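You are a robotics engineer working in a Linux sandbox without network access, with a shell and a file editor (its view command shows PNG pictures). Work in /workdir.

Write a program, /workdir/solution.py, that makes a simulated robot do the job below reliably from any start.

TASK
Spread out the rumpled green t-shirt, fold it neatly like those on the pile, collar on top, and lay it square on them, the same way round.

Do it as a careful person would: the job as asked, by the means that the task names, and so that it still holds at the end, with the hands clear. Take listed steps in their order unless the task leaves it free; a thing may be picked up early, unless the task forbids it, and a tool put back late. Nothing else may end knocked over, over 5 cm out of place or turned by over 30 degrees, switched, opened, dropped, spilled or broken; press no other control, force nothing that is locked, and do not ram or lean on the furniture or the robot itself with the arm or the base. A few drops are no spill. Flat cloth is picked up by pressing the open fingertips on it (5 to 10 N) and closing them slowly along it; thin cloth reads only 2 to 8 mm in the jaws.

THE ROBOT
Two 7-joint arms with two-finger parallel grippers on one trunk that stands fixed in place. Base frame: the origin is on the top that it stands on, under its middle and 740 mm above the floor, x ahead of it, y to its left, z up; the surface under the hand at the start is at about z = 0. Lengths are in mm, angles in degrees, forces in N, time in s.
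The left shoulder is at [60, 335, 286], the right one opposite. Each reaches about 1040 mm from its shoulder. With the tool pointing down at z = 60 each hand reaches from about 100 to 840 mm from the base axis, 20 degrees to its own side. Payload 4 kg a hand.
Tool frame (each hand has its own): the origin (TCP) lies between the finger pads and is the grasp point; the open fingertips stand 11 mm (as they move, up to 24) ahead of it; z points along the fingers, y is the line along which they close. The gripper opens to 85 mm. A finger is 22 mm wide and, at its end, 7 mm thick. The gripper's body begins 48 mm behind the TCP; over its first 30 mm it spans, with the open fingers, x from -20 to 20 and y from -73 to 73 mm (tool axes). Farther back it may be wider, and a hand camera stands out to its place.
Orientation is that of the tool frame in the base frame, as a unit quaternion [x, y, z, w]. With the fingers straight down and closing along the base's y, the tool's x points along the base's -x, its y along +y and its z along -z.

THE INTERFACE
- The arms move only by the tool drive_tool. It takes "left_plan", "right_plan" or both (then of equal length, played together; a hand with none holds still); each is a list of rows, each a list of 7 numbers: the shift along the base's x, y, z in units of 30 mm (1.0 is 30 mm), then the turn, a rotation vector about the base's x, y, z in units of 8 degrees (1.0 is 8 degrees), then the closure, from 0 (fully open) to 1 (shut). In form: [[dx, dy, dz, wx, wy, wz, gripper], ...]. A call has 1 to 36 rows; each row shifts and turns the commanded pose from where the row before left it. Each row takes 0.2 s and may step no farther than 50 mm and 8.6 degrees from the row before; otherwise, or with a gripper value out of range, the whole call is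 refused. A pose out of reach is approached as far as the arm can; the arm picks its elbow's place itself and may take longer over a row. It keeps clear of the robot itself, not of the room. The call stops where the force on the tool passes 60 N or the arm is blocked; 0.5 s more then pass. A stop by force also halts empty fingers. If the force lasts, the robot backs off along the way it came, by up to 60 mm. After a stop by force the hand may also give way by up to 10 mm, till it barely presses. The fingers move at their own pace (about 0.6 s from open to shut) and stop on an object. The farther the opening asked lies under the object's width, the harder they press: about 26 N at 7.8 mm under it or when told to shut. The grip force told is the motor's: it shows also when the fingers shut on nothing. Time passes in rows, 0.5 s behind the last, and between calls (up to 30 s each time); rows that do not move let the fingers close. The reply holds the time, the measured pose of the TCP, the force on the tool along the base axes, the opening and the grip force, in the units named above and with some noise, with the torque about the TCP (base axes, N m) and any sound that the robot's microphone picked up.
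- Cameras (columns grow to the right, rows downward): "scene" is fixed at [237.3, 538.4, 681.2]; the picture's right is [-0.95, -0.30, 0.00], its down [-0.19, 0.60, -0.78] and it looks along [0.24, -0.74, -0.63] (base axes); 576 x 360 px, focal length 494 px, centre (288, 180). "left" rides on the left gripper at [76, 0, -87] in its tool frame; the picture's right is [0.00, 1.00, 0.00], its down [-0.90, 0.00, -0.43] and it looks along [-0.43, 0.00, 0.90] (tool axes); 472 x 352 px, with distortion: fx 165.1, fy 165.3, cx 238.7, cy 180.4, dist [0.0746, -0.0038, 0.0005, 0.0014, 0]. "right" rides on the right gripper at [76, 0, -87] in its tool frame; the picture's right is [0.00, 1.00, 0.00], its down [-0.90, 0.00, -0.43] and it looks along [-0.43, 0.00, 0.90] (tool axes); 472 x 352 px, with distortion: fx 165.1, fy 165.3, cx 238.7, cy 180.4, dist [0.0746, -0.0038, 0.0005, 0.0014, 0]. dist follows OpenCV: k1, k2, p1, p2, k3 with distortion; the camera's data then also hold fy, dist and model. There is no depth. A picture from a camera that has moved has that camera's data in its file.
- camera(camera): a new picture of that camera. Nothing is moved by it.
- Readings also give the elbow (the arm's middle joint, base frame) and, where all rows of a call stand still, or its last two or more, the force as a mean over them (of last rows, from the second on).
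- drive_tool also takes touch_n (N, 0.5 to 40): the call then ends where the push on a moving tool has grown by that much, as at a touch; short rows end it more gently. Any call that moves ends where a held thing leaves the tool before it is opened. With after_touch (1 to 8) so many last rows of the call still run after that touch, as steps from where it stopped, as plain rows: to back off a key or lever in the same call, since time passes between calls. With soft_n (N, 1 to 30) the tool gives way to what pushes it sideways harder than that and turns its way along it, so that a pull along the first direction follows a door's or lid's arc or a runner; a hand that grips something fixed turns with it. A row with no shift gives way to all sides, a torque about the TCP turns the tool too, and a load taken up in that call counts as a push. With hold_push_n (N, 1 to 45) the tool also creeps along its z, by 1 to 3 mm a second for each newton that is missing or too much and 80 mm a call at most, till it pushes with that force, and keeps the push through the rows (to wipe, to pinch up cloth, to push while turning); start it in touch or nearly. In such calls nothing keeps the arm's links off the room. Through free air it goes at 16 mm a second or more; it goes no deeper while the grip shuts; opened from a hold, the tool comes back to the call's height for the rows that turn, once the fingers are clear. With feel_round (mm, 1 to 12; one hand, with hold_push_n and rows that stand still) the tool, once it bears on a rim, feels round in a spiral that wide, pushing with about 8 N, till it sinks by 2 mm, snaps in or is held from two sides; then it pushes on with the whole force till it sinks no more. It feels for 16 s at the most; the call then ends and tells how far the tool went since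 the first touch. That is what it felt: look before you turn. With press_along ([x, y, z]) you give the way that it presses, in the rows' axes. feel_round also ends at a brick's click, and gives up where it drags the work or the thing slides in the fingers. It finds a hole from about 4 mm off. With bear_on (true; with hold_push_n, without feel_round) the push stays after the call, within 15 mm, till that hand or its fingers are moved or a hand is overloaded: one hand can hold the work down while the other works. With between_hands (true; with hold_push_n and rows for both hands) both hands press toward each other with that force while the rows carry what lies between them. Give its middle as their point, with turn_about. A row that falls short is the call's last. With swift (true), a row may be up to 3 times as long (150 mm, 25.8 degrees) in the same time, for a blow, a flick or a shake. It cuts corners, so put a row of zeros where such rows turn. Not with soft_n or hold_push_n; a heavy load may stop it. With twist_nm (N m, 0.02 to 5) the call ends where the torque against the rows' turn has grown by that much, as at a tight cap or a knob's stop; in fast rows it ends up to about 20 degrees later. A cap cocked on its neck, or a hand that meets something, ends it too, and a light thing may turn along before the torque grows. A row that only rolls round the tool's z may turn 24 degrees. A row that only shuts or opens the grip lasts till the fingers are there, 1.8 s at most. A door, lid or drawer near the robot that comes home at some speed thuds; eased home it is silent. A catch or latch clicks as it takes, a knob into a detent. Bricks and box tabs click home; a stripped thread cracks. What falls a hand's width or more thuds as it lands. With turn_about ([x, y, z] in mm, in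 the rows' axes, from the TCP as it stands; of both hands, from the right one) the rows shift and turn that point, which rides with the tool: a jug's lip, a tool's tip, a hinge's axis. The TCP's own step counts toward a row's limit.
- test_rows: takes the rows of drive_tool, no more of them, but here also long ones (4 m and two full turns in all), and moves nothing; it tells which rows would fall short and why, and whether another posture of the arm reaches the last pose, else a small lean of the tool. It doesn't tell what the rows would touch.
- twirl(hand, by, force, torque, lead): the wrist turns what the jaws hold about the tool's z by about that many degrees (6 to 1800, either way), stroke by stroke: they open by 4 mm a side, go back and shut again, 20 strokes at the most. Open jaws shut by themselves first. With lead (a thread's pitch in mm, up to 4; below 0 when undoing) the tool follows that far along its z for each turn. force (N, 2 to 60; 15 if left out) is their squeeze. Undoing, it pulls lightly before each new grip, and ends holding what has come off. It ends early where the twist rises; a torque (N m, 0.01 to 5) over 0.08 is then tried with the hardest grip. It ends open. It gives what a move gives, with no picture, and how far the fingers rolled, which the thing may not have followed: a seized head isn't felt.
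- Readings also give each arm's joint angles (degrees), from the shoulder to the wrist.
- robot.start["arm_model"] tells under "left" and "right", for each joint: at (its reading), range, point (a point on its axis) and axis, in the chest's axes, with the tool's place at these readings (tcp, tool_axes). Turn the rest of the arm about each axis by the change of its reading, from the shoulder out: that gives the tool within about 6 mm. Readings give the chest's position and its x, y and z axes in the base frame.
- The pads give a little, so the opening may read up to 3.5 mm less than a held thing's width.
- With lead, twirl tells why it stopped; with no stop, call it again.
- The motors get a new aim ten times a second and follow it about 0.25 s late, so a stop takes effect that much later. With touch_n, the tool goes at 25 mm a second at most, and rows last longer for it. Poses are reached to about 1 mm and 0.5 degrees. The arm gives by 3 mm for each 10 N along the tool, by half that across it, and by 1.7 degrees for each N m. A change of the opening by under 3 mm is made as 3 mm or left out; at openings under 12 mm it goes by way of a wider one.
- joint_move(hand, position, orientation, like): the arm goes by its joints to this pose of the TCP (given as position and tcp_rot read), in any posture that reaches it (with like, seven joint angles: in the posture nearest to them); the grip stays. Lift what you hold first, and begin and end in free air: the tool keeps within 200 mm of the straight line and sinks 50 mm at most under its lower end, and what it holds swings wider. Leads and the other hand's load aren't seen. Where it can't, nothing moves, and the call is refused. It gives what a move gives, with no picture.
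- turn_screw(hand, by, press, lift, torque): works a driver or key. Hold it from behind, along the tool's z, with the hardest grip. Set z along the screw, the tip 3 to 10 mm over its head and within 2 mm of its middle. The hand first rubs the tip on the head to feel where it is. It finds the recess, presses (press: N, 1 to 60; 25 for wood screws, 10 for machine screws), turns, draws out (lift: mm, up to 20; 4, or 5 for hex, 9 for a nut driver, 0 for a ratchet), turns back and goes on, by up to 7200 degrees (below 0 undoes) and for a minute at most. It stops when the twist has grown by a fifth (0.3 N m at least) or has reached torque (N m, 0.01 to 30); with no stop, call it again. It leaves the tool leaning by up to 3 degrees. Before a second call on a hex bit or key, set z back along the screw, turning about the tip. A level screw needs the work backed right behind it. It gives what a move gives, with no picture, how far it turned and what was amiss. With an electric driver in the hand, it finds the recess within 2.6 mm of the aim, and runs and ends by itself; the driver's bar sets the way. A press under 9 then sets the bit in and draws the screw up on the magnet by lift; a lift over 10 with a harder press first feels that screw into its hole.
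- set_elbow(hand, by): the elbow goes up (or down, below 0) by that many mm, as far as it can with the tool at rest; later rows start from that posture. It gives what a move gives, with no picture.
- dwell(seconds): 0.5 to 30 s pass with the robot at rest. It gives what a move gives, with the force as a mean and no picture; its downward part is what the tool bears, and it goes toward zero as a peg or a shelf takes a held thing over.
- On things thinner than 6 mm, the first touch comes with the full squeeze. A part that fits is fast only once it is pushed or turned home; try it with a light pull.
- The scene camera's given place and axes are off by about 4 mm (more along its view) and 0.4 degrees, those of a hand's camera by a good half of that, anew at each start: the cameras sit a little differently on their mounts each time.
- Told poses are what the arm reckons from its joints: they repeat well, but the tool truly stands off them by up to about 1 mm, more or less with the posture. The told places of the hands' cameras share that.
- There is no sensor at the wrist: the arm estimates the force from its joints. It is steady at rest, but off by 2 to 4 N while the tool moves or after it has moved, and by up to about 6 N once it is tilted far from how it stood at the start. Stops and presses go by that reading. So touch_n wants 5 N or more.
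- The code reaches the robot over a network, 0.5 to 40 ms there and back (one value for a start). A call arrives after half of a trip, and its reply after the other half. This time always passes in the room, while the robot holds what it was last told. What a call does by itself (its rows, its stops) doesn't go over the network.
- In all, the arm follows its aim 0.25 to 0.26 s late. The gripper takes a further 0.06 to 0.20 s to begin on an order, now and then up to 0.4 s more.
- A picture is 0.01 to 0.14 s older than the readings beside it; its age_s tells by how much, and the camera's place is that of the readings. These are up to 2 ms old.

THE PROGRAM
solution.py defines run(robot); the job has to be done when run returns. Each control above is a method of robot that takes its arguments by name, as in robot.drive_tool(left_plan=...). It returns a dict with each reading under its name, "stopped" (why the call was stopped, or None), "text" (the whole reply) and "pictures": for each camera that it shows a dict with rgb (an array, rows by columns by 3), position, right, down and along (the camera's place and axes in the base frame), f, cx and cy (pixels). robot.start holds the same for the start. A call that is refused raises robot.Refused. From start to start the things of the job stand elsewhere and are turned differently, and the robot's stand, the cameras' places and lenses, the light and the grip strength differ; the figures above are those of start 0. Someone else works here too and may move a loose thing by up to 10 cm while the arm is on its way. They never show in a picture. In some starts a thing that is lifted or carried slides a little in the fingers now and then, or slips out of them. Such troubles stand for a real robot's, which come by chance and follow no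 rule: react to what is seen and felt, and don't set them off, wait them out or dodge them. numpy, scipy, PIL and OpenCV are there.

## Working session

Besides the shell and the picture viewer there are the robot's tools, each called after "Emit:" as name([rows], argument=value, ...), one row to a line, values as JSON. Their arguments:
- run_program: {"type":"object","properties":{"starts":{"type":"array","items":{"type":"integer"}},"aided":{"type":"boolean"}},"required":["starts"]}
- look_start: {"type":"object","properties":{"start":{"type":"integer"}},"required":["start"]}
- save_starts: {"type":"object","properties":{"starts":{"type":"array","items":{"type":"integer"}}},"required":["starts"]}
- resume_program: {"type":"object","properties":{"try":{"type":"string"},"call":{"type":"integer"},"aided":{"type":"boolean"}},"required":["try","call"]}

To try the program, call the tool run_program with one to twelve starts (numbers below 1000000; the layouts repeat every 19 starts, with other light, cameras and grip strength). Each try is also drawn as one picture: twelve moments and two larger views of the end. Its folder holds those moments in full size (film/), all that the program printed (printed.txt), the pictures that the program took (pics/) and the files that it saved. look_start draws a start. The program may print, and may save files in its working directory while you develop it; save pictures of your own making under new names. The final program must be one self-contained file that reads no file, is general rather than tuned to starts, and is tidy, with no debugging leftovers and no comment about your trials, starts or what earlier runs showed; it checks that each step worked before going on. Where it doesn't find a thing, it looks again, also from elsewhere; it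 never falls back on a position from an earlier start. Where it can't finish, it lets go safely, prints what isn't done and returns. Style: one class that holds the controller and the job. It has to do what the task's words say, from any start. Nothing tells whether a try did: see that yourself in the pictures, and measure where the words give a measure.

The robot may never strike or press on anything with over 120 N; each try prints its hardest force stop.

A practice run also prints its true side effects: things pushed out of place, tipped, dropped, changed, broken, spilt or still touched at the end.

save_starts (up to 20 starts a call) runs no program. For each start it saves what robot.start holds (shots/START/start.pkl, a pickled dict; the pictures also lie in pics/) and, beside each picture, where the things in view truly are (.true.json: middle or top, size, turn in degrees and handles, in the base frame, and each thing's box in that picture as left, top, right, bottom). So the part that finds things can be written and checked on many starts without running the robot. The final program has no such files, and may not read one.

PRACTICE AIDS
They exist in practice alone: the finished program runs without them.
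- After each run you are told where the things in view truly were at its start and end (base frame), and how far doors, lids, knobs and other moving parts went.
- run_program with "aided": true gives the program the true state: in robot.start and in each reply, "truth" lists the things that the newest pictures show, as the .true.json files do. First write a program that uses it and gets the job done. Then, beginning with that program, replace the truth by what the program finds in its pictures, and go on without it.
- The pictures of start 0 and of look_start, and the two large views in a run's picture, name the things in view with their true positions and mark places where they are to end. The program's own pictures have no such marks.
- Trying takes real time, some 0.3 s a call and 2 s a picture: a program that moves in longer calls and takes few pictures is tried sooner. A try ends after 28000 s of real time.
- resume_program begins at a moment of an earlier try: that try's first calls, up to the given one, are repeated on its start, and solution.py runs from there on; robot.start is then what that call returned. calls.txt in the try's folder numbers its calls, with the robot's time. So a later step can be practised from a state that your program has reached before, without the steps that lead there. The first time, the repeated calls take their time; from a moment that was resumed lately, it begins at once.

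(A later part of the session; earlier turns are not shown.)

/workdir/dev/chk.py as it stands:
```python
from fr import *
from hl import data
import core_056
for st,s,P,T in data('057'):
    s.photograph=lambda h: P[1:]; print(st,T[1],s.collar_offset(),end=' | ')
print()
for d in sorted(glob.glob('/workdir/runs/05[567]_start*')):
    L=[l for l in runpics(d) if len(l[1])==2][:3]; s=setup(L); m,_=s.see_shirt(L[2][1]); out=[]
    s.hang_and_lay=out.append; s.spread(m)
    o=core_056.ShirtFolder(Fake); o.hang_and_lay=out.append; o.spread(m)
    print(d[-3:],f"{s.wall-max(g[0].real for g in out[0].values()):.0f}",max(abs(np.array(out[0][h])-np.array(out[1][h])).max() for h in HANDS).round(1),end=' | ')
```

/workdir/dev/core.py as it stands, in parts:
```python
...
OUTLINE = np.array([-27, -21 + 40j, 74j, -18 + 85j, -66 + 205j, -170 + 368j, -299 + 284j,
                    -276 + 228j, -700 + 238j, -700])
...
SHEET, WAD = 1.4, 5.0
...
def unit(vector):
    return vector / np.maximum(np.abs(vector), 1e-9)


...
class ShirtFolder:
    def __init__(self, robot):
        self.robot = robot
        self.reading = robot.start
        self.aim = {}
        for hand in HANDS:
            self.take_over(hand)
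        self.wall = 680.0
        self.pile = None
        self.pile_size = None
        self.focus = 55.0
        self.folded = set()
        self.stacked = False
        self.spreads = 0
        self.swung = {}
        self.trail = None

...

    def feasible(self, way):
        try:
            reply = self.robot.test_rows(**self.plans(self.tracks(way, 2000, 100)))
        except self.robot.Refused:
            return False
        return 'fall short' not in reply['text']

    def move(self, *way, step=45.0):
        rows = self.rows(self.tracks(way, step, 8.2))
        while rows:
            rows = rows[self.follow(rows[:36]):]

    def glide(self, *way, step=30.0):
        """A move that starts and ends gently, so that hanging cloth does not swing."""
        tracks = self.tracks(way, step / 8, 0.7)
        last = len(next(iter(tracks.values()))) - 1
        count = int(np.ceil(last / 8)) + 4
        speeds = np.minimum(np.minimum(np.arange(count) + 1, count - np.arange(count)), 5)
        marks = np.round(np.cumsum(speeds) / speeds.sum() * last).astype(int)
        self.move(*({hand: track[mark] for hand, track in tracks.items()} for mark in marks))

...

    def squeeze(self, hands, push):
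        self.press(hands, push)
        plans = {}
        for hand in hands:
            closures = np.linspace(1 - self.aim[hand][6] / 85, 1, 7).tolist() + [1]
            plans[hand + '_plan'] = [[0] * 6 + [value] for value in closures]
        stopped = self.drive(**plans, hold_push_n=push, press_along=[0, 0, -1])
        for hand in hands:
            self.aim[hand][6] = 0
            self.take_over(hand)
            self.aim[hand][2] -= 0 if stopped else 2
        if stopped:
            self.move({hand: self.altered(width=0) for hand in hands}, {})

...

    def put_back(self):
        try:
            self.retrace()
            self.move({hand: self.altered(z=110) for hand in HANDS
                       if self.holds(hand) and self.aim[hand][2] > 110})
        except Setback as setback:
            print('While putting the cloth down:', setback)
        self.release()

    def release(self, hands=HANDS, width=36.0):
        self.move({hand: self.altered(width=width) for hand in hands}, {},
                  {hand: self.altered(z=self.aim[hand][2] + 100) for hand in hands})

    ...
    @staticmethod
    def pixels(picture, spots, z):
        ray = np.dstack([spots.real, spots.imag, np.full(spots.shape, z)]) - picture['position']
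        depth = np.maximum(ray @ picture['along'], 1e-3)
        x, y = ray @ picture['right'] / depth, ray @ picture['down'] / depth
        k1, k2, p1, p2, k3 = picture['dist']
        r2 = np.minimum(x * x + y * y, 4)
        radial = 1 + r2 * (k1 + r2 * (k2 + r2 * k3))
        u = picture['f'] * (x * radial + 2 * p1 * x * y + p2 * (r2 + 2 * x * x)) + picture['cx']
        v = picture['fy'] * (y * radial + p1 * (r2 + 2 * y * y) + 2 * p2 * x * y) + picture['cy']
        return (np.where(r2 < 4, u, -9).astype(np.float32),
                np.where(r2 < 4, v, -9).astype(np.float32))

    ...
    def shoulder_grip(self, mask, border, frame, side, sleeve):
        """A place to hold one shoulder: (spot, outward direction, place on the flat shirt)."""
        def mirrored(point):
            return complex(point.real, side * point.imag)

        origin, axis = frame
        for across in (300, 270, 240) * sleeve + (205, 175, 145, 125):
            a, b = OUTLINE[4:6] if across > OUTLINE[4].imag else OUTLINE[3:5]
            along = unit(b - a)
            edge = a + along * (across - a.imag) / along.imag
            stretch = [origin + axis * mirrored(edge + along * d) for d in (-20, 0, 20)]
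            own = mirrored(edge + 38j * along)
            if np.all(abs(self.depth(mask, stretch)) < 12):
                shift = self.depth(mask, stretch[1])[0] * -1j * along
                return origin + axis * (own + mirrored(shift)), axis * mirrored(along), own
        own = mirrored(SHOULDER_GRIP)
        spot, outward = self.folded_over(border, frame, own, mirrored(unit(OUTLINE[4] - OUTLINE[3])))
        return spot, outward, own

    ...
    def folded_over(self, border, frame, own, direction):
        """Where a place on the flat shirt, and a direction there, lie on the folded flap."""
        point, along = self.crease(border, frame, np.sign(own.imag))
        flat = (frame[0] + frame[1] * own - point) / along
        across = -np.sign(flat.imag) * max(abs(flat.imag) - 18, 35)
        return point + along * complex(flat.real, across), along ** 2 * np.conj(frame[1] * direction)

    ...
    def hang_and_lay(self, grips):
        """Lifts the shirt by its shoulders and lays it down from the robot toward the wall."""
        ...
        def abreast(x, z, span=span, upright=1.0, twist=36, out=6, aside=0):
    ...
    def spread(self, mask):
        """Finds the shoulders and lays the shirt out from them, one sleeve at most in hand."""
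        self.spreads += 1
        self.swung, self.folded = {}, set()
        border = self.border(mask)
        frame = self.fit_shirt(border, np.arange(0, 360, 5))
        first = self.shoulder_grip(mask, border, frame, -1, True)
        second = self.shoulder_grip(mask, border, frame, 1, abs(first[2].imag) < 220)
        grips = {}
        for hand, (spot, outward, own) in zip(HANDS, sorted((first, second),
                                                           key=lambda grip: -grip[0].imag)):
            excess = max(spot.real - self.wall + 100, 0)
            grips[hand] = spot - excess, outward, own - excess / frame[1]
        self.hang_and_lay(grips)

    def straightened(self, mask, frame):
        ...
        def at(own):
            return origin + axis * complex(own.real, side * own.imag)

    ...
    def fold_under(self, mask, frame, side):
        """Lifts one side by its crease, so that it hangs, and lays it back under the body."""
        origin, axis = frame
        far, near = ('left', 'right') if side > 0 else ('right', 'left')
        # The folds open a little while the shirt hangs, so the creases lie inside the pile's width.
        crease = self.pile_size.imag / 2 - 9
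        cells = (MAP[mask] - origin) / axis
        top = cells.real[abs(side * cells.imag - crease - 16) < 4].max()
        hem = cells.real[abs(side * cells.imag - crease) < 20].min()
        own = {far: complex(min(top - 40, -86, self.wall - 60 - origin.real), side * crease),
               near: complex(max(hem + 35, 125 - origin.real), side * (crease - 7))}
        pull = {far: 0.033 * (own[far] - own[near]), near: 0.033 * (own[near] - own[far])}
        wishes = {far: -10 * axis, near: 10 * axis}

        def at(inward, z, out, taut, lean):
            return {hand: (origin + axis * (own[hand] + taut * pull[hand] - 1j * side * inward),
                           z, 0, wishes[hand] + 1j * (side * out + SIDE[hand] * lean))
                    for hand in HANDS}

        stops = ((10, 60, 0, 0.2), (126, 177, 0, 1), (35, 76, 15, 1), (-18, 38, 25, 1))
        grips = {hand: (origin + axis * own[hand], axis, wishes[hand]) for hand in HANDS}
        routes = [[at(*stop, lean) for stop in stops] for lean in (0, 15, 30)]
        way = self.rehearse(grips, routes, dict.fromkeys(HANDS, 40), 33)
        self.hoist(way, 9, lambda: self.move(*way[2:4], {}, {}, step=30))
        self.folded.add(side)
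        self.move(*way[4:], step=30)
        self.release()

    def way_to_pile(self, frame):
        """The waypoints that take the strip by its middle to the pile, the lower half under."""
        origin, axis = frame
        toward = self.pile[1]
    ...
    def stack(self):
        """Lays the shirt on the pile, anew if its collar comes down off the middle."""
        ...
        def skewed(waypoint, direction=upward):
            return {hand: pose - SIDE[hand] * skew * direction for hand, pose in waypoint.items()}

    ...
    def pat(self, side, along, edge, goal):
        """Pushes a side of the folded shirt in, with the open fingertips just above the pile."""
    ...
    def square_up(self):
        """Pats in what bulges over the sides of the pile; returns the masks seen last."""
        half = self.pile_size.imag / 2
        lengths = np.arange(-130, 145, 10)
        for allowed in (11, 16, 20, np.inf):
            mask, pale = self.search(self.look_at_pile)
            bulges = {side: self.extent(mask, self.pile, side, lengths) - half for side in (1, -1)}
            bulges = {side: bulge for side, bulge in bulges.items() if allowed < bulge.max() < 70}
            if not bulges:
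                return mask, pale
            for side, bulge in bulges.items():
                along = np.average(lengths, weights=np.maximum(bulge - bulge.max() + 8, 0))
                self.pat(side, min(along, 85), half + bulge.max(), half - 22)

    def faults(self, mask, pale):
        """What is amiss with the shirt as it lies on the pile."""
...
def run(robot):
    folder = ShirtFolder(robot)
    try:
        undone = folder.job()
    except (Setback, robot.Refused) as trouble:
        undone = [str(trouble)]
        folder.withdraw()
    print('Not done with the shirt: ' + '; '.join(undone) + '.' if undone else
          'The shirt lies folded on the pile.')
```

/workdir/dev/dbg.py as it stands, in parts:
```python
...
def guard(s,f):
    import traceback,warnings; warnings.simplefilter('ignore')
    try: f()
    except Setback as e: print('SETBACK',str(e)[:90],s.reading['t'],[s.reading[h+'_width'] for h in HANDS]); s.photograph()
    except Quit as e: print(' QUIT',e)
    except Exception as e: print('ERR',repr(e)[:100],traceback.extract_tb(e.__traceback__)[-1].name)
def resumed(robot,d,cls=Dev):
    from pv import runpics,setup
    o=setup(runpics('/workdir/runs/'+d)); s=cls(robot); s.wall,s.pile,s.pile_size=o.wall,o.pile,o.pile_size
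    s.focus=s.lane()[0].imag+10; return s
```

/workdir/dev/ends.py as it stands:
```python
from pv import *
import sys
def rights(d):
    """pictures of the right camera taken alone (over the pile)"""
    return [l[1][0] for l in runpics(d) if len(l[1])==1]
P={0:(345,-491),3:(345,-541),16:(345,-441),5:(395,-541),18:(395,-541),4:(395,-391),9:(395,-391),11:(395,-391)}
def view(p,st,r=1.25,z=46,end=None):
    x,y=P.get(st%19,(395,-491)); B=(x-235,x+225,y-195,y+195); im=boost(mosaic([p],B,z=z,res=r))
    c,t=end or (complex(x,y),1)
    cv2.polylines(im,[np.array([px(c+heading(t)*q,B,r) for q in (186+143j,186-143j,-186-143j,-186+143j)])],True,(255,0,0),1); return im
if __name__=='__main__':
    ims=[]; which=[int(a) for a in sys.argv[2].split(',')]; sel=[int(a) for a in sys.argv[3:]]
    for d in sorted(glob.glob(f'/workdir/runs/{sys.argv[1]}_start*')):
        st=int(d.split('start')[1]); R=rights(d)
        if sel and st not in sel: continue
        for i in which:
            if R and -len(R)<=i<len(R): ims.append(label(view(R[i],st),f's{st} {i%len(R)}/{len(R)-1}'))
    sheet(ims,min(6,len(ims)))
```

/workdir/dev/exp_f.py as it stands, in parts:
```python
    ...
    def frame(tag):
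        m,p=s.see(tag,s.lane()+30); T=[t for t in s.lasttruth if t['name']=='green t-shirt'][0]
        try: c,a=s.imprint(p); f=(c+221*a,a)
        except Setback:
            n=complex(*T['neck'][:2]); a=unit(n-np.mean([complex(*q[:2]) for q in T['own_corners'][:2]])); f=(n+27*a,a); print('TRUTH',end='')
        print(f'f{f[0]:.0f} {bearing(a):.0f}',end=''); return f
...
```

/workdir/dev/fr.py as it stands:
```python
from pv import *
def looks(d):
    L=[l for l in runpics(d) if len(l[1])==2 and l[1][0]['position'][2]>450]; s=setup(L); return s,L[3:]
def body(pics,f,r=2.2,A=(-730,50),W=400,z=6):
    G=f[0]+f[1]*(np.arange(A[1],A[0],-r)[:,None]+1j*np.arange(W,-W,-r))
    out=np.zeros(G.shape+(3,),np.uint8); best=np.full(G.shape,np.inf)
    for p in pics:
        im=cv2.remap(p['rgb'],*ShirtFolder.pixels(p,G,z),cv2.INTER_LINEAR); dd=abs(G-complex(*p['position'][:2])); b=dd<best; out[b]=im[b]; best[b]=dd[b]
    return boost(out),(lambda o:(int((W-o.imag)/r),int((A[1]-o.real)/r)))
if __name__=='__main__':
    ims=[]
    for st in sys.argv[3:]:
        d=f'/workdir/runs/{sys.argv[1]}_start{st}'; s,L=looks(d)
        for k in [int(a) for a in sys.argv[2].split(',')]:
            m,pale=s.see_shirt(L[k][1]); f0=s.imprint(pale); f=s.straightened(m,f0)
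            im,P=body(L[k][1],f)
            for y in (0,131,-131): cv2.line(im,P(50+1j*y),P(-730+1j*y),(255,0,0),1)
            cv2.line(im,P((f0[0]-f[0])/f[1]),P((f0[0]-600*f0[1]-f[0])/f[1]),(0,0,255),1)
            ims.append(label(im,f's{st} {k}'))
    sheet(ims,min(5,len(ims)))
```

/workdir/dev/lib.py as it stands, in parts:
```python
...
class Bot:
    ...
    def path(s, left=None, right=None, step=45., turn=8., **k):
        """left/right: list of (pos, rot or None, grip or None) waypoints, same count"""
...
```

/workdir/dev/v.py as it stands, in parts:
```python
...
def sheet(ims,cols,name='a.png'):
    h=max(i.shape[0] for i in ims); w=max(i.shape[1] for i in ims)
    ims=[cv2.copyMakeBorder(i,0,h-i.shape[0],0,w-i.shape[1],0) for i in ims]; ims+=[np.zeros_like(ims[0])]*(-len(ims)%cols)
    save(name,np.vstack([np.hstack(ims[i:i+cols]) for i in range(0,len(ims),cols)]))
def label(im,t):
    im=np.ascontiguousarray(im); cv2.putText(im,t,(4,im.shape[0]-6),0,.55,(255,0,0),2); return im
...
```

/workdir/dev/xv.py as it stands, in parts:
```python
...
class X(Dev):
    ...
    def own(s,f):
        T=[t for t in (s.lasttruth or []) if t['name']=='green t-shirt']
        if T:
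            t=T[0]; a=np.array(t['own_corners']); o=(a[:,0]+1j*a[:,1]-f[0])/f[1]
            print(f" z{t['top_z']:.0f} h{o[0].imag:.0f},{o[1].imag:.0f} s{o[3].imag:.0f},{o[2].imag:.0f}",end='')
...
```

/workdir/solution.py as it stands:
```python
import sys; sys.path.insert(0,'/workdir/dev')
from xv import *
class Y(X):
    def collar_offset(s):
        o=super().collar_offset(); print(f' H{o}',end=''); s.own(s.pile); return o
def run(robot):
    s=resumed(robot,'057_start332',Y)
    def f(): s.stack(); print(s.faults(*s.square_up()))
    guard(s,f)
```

Emit:
resume_program(try="057_start332", call=63, aided=true)

```text
start 332: the program ran to its end; ended at 178 s after 22 calls; force stops 0; side effects: none; picture: runs/058_start332/film.png
truly, at the start (base frame, mm): green t-shirt middle [406.0, 117.0, 9.0], its own corners (two of the hem, then the upper outer ends) [[323.0, -4.0, 10.0], [484.0, 23.0, 38.0], [450.0, -163.0, 1.0], [307.0, 101.0, 7.0]], the middle of its top edge [628.0, 178.0, 2.0], 39% lying open; folded green t-shirt middle [395.0, -391.0, 29.0], turned -89.0 degrees; folded green t-shirt middle [413.0, -398.0, 9.0], turned -91.0 degrees
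truly, at the end (base frame, mm): green t-shirt middle [376.0, -392.0, 54.0], its own corners (two of the hem, then the upper outer ends) [[485.0, -325.0, 52.0], [475.0, -455.0, 50.0], [475.0, -399.0, 43.0], [460.0, -324.0, 54.0]], the middle of its top edge [572.0, -377.0, 41.0], 29% lying open; folded green t-shirt middle [395.0, -391.0, 29.0], turned -89.0 degrees; folded green t-shirt middle [413.0, -398.0, 9.0], turned -91.0 degrees
truly, parts that move: plant carton left top flap turns from 90 (shut) to 0 (open) degrees: 0 at the start, 0 to 0 on the way, 0 at the end; plant carton front top flap turns from 90 (shut) to 0 (open) degrees: 0 at the start, 0 to 0 on the way, 0 at the end; plant carton left wall turns from 90 (shut) to 0 (open) degrees: 2 at the start, 2 to 2 on the way, 2 at the end
 z29 h55,-26 s84,-52 p 6.5 7.1 H10 z244 h77,-59 s72,-5 | z77 h69,-62 s70,-5 | z79 h69,-61 s70,-5[]
```

```bash
cd /workdir/dev; cat > exp_y.py <<'EOF'
import sys; sys.path.insert(0,'/workdir/dev')
from xv import *
class Y(X):
    once=True
    def holds(s,hand,least=0.9):
        if least==WAD and hand=='right' and s.once: s.once=False; return False
        return super().holds(hand,least)
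    def collar_offset(s):
        o=super().collar_offset(); print(f' H{o}',end=''); s.own(s.pile); return o
def run(robot):
    s=resumed(robot,'057_start332',Y)
    def f(): s.stack(); print(s.faults(*s.square_up()))
    guard(s,f)
EOF
cp exp_y.py ../solution.py
```

```text
(no output)
```

Emit:
resume_program(try="057_start332", call=63, aided=true)

```text
start 332: the program ran to its end; ended at 198 s after 30 calls; force stops 0; side effects: none; picture: runs/059_start332/film.png
truly, at the start (base frame, mm): green t-shirt middle [406.0, 117.0, 9.0], its own corners (two of the hem, then the upper outer ends) [[323.0, -4.0, 10.0], [484.0, 23.0, 38.0], [450.0, -163.0, 1.0], [307.0, 101.0, 7.0]], the middle of its top edge [628.0, 178.0, 2.0], 39% lying open; folded green t-shirt middle [395.0, -391.0, 29.0], turned -89.0 degrees; folded green t-shirt middle [413.0, -398.0, 9.0], turned -91.0 degrees
truly, at the end (base frame, mm): green t-shirt middle [366.0, -394.0, 53.0], its own corners (two of the hem, then the upper outer ends) [[474.0, -339.0, 54.0], [472.0, -456.0, 45.0], [464.0, -394.0, 43.0], [454.0, -325.0, 49.0]], the middle of its top edge [566.0, -388.0, 41.0], 30% lying open; folded green t-shirt middle [395.0, -391.0, 29.0], turned -89.0 degrees; folded green t-shirt middle [413.0, -398.0, 9.0], turned -91.0 degrees
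truly, parts that move: plant carton left top flap turns from 90 (shut) to 0 (open) degrees: 0 at the start, 0 to 0 on the way, 0 at the end; plant carton front top flap turns from 90 (shut) to 0 (open) degrees: 0 at the start, 0 to 0 on the way, 0 at the end; plant carton left wall turns from 90 (shut) to 0 (open) degrees: 2 at the start, 2 to 2 on the way, 2 at the end
 z29 h54,-26 s84,-52 p 8.4 4.0 p 7.8 H-25 z257 h52,-76 s65,-13 H-5 z252 h60,-70 s70,-5 | z76 h55,-67 s69,-0 | z81 h55,-62 s69,-0[]
```

```bash
cd /workdir/dev; python - <<'EOF'
from ends import *
ims=[]
for r in ('058','059'):
    R=[p for p in rights(f'/workdir/runs/{r}_start332') if p['position'][2]>450]
    ims+=[label(view(p,332),r) for p in (R[0],R[-1])]
sheet(ims,4)
EOF
```

```text
(no output)
```

View /workdir/dev/a.png

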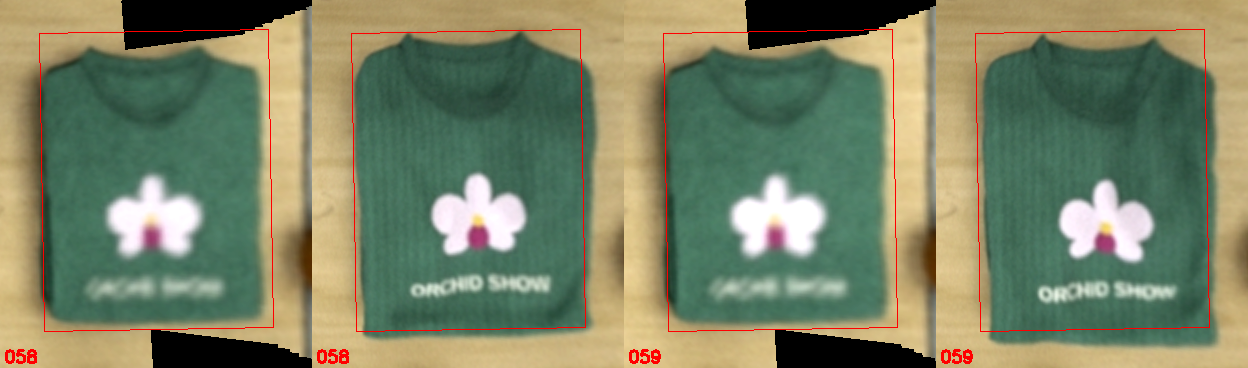

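```bash
cd /workdir/dev; python - <<'EOF'
from ends import *
ims=[]
for st in (331,333,335,336,340,341):
    R=rights(f'/workdir/runs/057_start{st}'); ims.append((label(view(R[0],st),f'{st} before'),label(view(R[-1],st),'after')))
sheet([i[0] for i in ims]+[i[1] for i in ims],6)
EOF
```

```text
(no output)
```

View /workdir/dev/a.png

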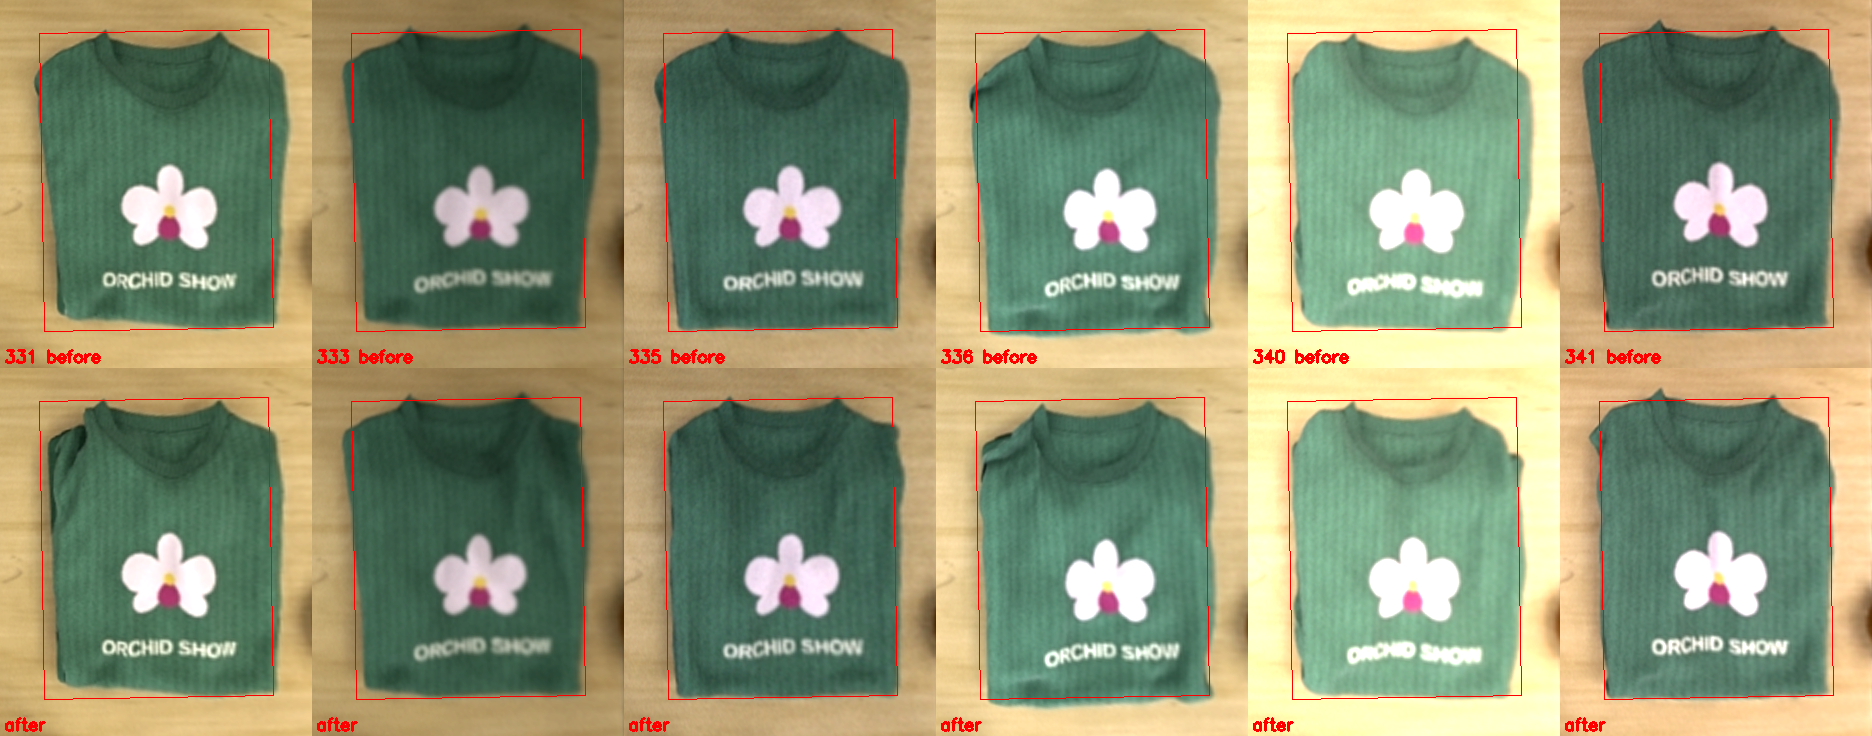

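```bash
cd /workdir/dev; python - <<'EOF'
s=open('core.py').read()
def rep(a,b):
    global s
    assert s.count(a)==1,(s.count(a),a); s=s.replace(a,b)
rep("self.pat(side, min(along, 85), half + bulge.max(), half - 22)","self.pat(side, min(along, 85), half + bulge.max(), half - min(bulge.max() + 2, 26))")
rep("self.wall = 680.0","self.wall = None")
rep("self.focus = 55.0","self.focus = 0.0")
rep('''    except (Setback, robot.Refused) as trouble:
        undone = [str(trouble)]''','''    except Exception as trouble:
        undone = [f'the work was broken off ({trouble})']''')
rep('''        self.hang_and_lay(grips)
''','''        self.hang_and_lay(grips)
''')
rep('''        self.move(*way[4:], step=30)
        self.release()

    def way_to_pile''','''        self.move(*way[4:], step=30)
        self.release()

    # ---------------------------------------------------------------- stacking

    def way_to_pile''')
open('core.py','w').write(s)
EOF
awk 'length>100{print FILENAME": "FNR": "length}' core.py; python -m pyflakes core.py 2>&1 | head; sed -n '/def hang_and_lay/,/def straightened/p;/def fold_under/,$p' core.py; python mock.py core.py 057_start330 057_start339 | tail -14
```

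```text
core.py: 627: 101
core.py: 647: 101
python3.13: No module named pyflakes
    def hang_and_lay(self, grips):
        """Lifts the shirt by its shoulders and lays it down from the robot toward the wall."""
        origin, axis = self.lane()
        (left, _, own_left), (right, _, own_right) = grips.values()
        between, own = own_left - own_right, (own_left + own_right) / 2
        span = complex(between.real, abs(between.imag) * 1.04)
        loose = unit(span) * min(abs(left - right), abs(span) - 30)
        goal = origin + axis * complex(own.real, np.sign(between.imag) * own.imag)
        high = min(own.real - OUTLINE[-1].real + 75, 700)
        turns = {hand: bearing(1j * axis * SIDE[hand] / grips[hand][1]) for hand in HANDS}
        # A sleeve that hangs beyond the grip is turned aside, so that it lands beside the body.
        twists = {hand: SIDE[hand] * (abs(grips[hand][2].imag) < 230) for hand in HANDS}

        def abreast(x, z, span=span, upright=1.0, twist=36, out=6, aside=0):
            middle = goal + axis * (x - goal.real) / axis.real + 1j * aside * sum(twists.values())
            stop = {}
            for hand, side in SIDE.items():
                spot = middle + side * axis * (span - span.real * upright) / 2
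                floor = PILE_Z + 50 if self.off_pile(spot) < 55 else 0
                stop[hand] = (spot, max(z + side * span.real * upright / 2, floor),
                              turns[hand] + twists[hand] * twist, 1j * side * out)
            return stop

        def route(near, out):
            run = goal.real - near
            stops = [{hand: (spot, 90, 0, 18 * outward + 12j * SIDE[hand])
                      for hand, (spot, outward, _) in grips.items()},
                     abreast(470, 290, loose, twist=0, out=30), abreast(430, high, out=out),
                     abreast(near, high, out=out), abreast(near, 30 + run, out=out)]
            return stops + [
                abreast(near + run * part, 38 + run * rest, span, *bend)
                for part, rest, *bend in ((0.33, 0.65, 1, 36, 0.8 * out),
                                          (0.68, 0.3, 0.7, 36, 25, 45), (1, 0, 0, 25, 10))]

        apart = 18 if abs(left - right) < 230 else 0
        way = self.rehearse({hand: (spot, outward, apart * outward)
                             for hand, (spot, outward, _) in grips.items()},
                            [route(80, 65), route(80, 75), route(80, 45), route(115, 70),
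                             route(150, 60)], JAWS, 33)

        def lift():
            self.move(*way[2:4])
            if self.stretch((span.imag - loose.imag) / 2) < 0.9 * span.imag:
                raise Setback('a hand has caught more than the shoulder')
            self.move(*way[4:6], {}, {}, {}, step=40)

        self.hoist(way, 8, lift)
        self.focus = origin.imag + 10
        self.move(*way[6:], step=40)
        self.release()

    def spread(self, mask):
        """Finds the shoulders and lays the shirt out from them, one sleeve at most in hand."""
        self.spreads += 1
        self.swung, self.folded = {}, set()
        border = self.border(mask)
        frame = self.fit_shirt(border, np.arange(0, 360, 5))
        first = self.shoulder_grip(mask, border, frame, -1, True)
        second = self.shoulder_grip(mask, border, frame, 1, abs(first[2].imag) < 220)
        grips = {}
        for hand, (spot, outward, own) in zip(HANDS, sorted((first, second),
                                                           key=lambda grip: -grip[0].imag)):
            excess = max(spot.real - self.wall + 100, 0)
            grips[hand] = spot - excess, outward, own - excess / frame[1]
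        self.hang_and_lay(grips)

    def straightened(self, mask, frame):
    def fold_under(self, mask, frame, side):
        """Lifts one side by its crease, so that it hangs, and lays it back under the body."""
        origin, axis = frame
        far, near = ('left', 'right') if side > 0 else ('right', 'left')
        # The folds open a little while the shirt hangs, so the creases lie inside the pile's width.
        crease = self.pile_size.imag / 2 - 9
        cells = (MAP[mask] - origin) / axis
        top = cells.real[abs(side * cells.imag - crease - 16) < 4].max()
        hem = cells.real[abs(side * cells.imag - crease) < 20].min()
        own = {far: complex(min(top - 40, -86, self.wall - 60 - origin.real), side * crease),
               near: complex(max(hem + 35, 125 - origin.real), side * (crease - 7))}
        pull = {far: 0.033 * (own[far] - own[near]), near: 0.033 * (own[near] - own[far])}
        wishes = {far: -10 * axis, near: 10 * axis}

        def at(inward, z, out, taut, lean):
            return {hand: (origin + axis * (own[hand] + taut * pull[hand] - 1j * side * inward),
                           z, 0, wishes[hand] + 1j * (side * out + SIDE[hand] * lean))
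                    for hand in HANDS}

        stops = ((10, 60, 0, 0.2), (126, 177, 0, 1), (35, 76, 15, 1), (-18, 38, 25, 1))
        grips = {hand: (origin + axis * own[hand], axis, wishes[hand]) for hand in HANDS}
        routes = [[at(*stop, lean) for stop in stops] for lean in (0, 15, 30)]
        way = self.rehearse(grips, routes, dict.fromkeys(HANDS, 40), 33)
        self.hoist(way, 9, lambda: self.move(*way[2:4], {}, {}, step=30))
        self.folded.add(side)
        self.move(*way[4:], step=30)
        self.release()

    # ---------------------------------------------------------------- stacking

    def way_to_pile(self, frame):
        """The waypoints that take the strip by its middle to the pile, the lower half under."""
        origin, axis = frame
        toward = self.pile[1]
        centre, size = self.pile[0] + 9 * toward, self.pile_size.real + 12
        fold, far = origin - axis * size, centre + toward * (size / 2 + 14)
        turn, high = bearing(toward / axis), PILE_Z + size + 60
        stops = ((fold + axis * 70, 120, 0), (fold + axis * 210, 310, 0),
                 (complex(far.real, fold.imag), high, 0), (far, high, 0),
                 (far - toward * 10, high - 30, 0),
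                 (centre + toward * 6, PILE_Z + 32 + size / 2, 0.7),
                 (centre - toward * (size / 2 - 16), PILE_Z + 48, 1))
        for half, hinged, slant in itertools.product((78, 100), (True, False), (45, 38)):
            leans, out = {'left': 1j * slant, 'right': -8j}, {'left': half + 4, 'right': half + 1}
            grips = {hand: (fold + 1j * axis * side * out[hand], 1j * axis, leans[hand])
                     for hand, side in SIDE.items()}
            routes = [[{hand: (spot + 1j * toward * side * (out[hand] + 4), z, turn,
                               (0 if hinged else leans[hand]) + back * part * (side > 0))
                        for hand, side in SIDE.items()} for spot, z, part in stops]
                      for back in (0, 15, 30, 45)]
            try:
                return self.rehearse(grips, routes, dict.fromkeys(HANDS, 55), 36, hinged)
            except Setback:
                continue
        raise Setback('the arms cannot take the shirt to the pile')

    def collar_offset(self):
        """How far left of the pile's middle the half-laid collar lies; zero if it doesn't show."""
        green, _, _ = self.chart(self.photograph(['right']), 10.0)
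        across = np.arange(-170, 171, 2.5)
        fits = [(6.5, 0)]
        for mask in self.blobs(green)[:1]:
            edge = self.extent(mask, (self.pile[0], 1j * self.pile[1]), -1, across)
            for offset in range(-60, 61):
                near = abs(across - offset) < 100
                x = across[near] - offset
                gap = edge[near] - np.interp(abs(x), OUTLINE[:5].imag, OUTLINE[:5].real)
                gap -= np.polyval(np.polyfit(x, gap, 1), x)
                fits.append((np.minimum(abs(gap), 12).mean(), offset))
        return min(fits)[1]

    def stack(self):
        """Lays the shirt on the pile, anew if its collar comes down off the middle."""
        way = self.way_to_pile(self.search(self.look_at_strip))
        hanging, touching, halfway, laid = way[5:]
        upward, backward = np.eye(7)[2], np.r_[pairs(-self.pile[1]), np.zeros(5)]
        lever = abs(complex(*(laid['left'] - laid['right'])[:2])) / 2 / self.pile_size.real
        skew = 0

        def skewed(waypoint, direction=upward):
            return {hand: pose - SIDE[hand] * skew * direction for hand, pose in waypoint.items()}

        def lift():
            self.glide(*way[2:5], step=40)
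            self.glide(hanging, step=45)
            self.move(hanging, {}, {})

        self.hoist(way, 9, lift, WAD)
        self.stacked = True
        self.glide(touching, halfway, step=34)
        for _ in range(2):
            offset = self.collar_offset()
            if abs(offset) < 13:
                break
            skew = np.clip(skew + lever * offset, -12, 12)
            self.glide(skewed(touching), skewed(hanging), step=34)
            self.move(skewed(hanging), {}, {})
            self.glide(skewed(touching), skewed(halfway), step=34)
        self.glide(skewed(laid, backward), step=34)
        self.release(width=30)

    def pat(self, side, along, edge, goal):
        """Pushes a side of the folded shirt in, with the open fingertips just above the pile."""
        centre, toward = self.pile
        brink, yaw = self.pile_size.imag / 2 + 14, bearing(toward) - 90

        def at(across, height):
            spot = centre + toward * complex(along, side * (across + 11))
            return {'right': self.pose('right', spot, height + 17, yaw, level=True, width=70)}

        self.move(at(edge + 15, 130), at(edge + 15, PACKET_Z - 12))
        self.move(at(brink, PACKET_Z), at(goal, PACKET_Z + 2), {}, at(goal + 20, PACKET_Z + 8),
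                  step=8)
        self.move(at(goal + 20, 130))

    def square_up(self):
        """Pats in what bulges over the sides of the pile; returns the masks seen last."""
        half = self.pile_size.imag / 2
        lengths = np.arange(-130, 145, 10)
        for allowed in (11, 16, 20, np.inf):
            mask, pale = self.search(self.look_at_pile)
            bulges = {side: self.extent(mask, self.pile, side, lengths) - half for side in (1, -1)}
            bulges = {side: bulge for side, bulge in bulges.items() if allowed < bulge.max() < 70}
            if not bulges:
                return mask, pale
            for side, bulge in bulges.items():
                along = np.average(lengths, weights=np.maximum(bulge - bulge.max() + 8, 0))
                self.pat(side, min(along, 85), half + bulge.max(), half - min(bulge.max() + 2, 26))

    def faults(self, mask, pale):
        """What is amiss with the shirt as it lies on the pile."""
        frame = self.imprint(pale)
        if not frame:
            return ['its print does not show on top']
        collar = (frame[0] - self.pile[0]) / self.pile[1] - self.pile_size.real / 2
        checks = {'it reaches over the edge of the pile': self.off_pile(MAP[mask]).max() < 28,
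                  'its collar is out of place': abs(collar) < 35,
                  'it lies askew': abs(bearing(frame[1] / self.pile[1])) < 10}
        return [fault for fault, sound in checks.items() if not sound]

    # --------------------------------------------------------------------- job

    def advance(self):
        """Looks at the shirt and does the step that it needs next; false if none is left."""
        mask, pale = self.search(self.look_at_shirt)
        frame = self.imprint(pale)
        frame = frame and self.straightened(mask, frame)
        states = {side: self.state(mask, frame, side) if frame else 'untidy' for side in (1, -1)}
        print(f'Left side {states[1]}, right side {states[-1]}.')
        sleeves = {side: self.extent(mask, frame, side, SLEEVE).max()
                   for side in states if states[side] == 'sleeve in'}
        tucked = [side for side, reach in sleeves.items() if reach > self.swung.get(side, 0) + 20]
        unfolded = [side for side in states if states[side] != 'folded']
        if 'untidy' in states.values():
            if self.spreads == 3:
                return False
            self.spread(mask)
        elif tucked:
            self.swung[tucked[0]] = sleeves[tucked[0]]
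            self.swing_out(mask, frame, tucked[0])
        elif unfolded:
            self.fold_under(mask, frame, unfolded[0])
        else:
            self.stack()
        return True

    def withdraw(self):
        """Lets go and lifts the hands clear, as far as that can still be done."""
        try:
            for hand in HANDS:
                self.take_over(hand)
            self.put_back()
        except (Setback, self.robot.Refused) as trouble:
            print('The hands could not be lifted clear:', trouble)

    def job(self):
        """Does the job and returns what is left undone."""
        self.search(self.look_round)
        for _ in range(14):
            try:
                if not self.advance():
                    break
            except Setback as setback:
                print('Setback:', setback)
                self.put_back()
            if self.stacked:
                return self.faults(*self.square_up())
        return ['it is not folded and not on the pile']


def run(robot):
    folder = ShirtFolder(robot)
    try:
        undone = folder.job()
    except Exception as trouble:
        undone = [f'the work was broken off ({trouble})']
        folder.withdraw()
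    print('Not done with the shirt: ' + '; '.join(undone) + '.' if undone else
          'The shirt lies folded on the pile.')
Left side untidy, right side untidy.
Left side sleeve in, right side open.
Left side open, right side open.
Left side folded, right side open.
Left side folded, right side folded.
The shirt lies folded on the pile.
  t 144 calls 82
Left side untidy, right side untidy.
Left side open, right side open.
Left side folded, right side open.
Left side folded, right side folded.
The shirt lies folded on the pile.
  t 127 calls 72
```

```bash
cd /workdir/dev; sed -n '627p;647p' core.py; python - <<'EOF'
s=open('core.py').read()
def rep(a,b):
    global s
    assert s.count(a)==1,(s.count(a),a); s=s.replace(a,b)
rep('''        spot, outward = self.folded_over(border, frame, own, mirrored(unit(OUTLINE[4] - OUTLINE[3])))
        return spot, outward, own''','''        seam = mirrored(unit(OUTLINE[4] - OUTLINE[3]))
        return *self.folded_over(border, frame, own, seam), own''')
rep('''        return point + along * complex(flat.real, across), along ** 2 * np.conj(frame[1] * direction)''','''        return (point + along * complex(flat.real, across),
                along ** 2 * np.conj(frame[1] * direction))''')
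rep('''        def abreast(x, z, span=span, upright=1.0, twist=36, out=6, aside=0):
''','''        def abreast(x, z, span=span, upright=1.0, twist=36, out=6, aside=0):
            """A stop with the hands side by side, leaning out, the shirt upright or lying."""
''')
rep('''        def at(inward, z, out, taut, lean):
''','''        def at(inward, z, out, taut, lean):
            """A stop with the crease drawn taut, lifted and brought inward over the body."""
''')
rep('''        def skewed(waypoint, direction=upward):
''','''        def skewed(waypoint, direction=upward):
            """Tilts the line between the hands, which swings the hanging collar sideways."""
''')
rep('''    def glide(self, *way, step=30.0):''','''    def glide(self, *way, step):''')
rep('''    def move(self, *way, step=45.0):
''','''    def move(self, *way, step=45.0):
        """Goes through waypoints, by so many mm a row at most."""
''')
rep('''    def feasible(self, way):
''','''    def feasible(self, way):
        """Whether the arms can reach every waypoint in turn."""
''')
rep('''    def squeeze(self, hands, push):
''','''    def squeeze(self, hands, push):
        """Closes the fingers slowly while their tips bear on the cloth."""
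''')
rep('''    def put_back(self):
''','''    def put_back(self):
        """Lowers whatever the hands still hold and lets go."""
''')
rep('''    def pixels(picture, spots, z):
''','''    def pixels(picture, spots, z):
        """Where points at a height show in a picture."""
''')
open('core.py','w').write(s)
EOF
grep -n "glide(" core.py; awk 'length>100{print FILENAME": "FNR": "length}' core.py; python mock.py core.py 057_start330 057_start336| tail -14; python chk.py | tail -1 | cut -c1-300; cp core.py ../solution.py; wc -l ../solution.py; grep -n "import" ../solution.py
```

```text
        spot, outward = self.folded_over(border, frame, own, mirrored(unit(OUTLINE[4] - OUTLINE[3])))
        return point + along * complex(flat.real, across), along ** 2 * np.conj(frame[1] * direction)
206:    def glide(self, *way, step):
878:            self.glide(*way[2:5], step=40)
879:            self.glide(hanging, step=45)
884:        self.glide(touching, halfway, step=34)
890:            self.glide(skewed(touching), skewed(hanging), step=34)
892:            self.glide(skewed(touching), skewed(halfway), step=34)
893:        self.glide(skewed(laid, backward), step=34)
Left side untidy, right side untidy.
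Left side sleeve in, right side open.
Left side open, right side open.
Left side folded, right side open.
Left side folded, right side folded.
The shirt lies folded on the pile.
  t 144 calls 82
Left side untidy, right side untidy.
Left side sleeve in, right side open.
Left side open, right side open.
Left side folded, right side open.
Left side folded, right side folded.
The shirt lies folded on the pile.
  t 150 calls 85
306 257 0.0 | 307 278 0.0 | 308 296 0.0 | 309 247 0.0 | 310 256 0.0 | 311 240 0.0 | 312 291 0.0 | 313 225 0.0 | 314 220 0.0 | 315 211 0.0 | 316 194 0.0 | 317 273 0.0 | 318 262 0.0 | 319 285 0.0 | 320 190 0.0 | 321 275 0.0 | 322 199 0.0 | 323 197 0.0 | 324 285 0.0 | 325 253 0.0 | 326 282 0.0 | 327 28
993 ../solution.py
8:import itertools
9:import re
11:import cv2
12:import numpy as np
13:from scipy import ndimage
14:from scipy.spatial import cKDTree
15:from scipy.spatial.transform import Rotation
```

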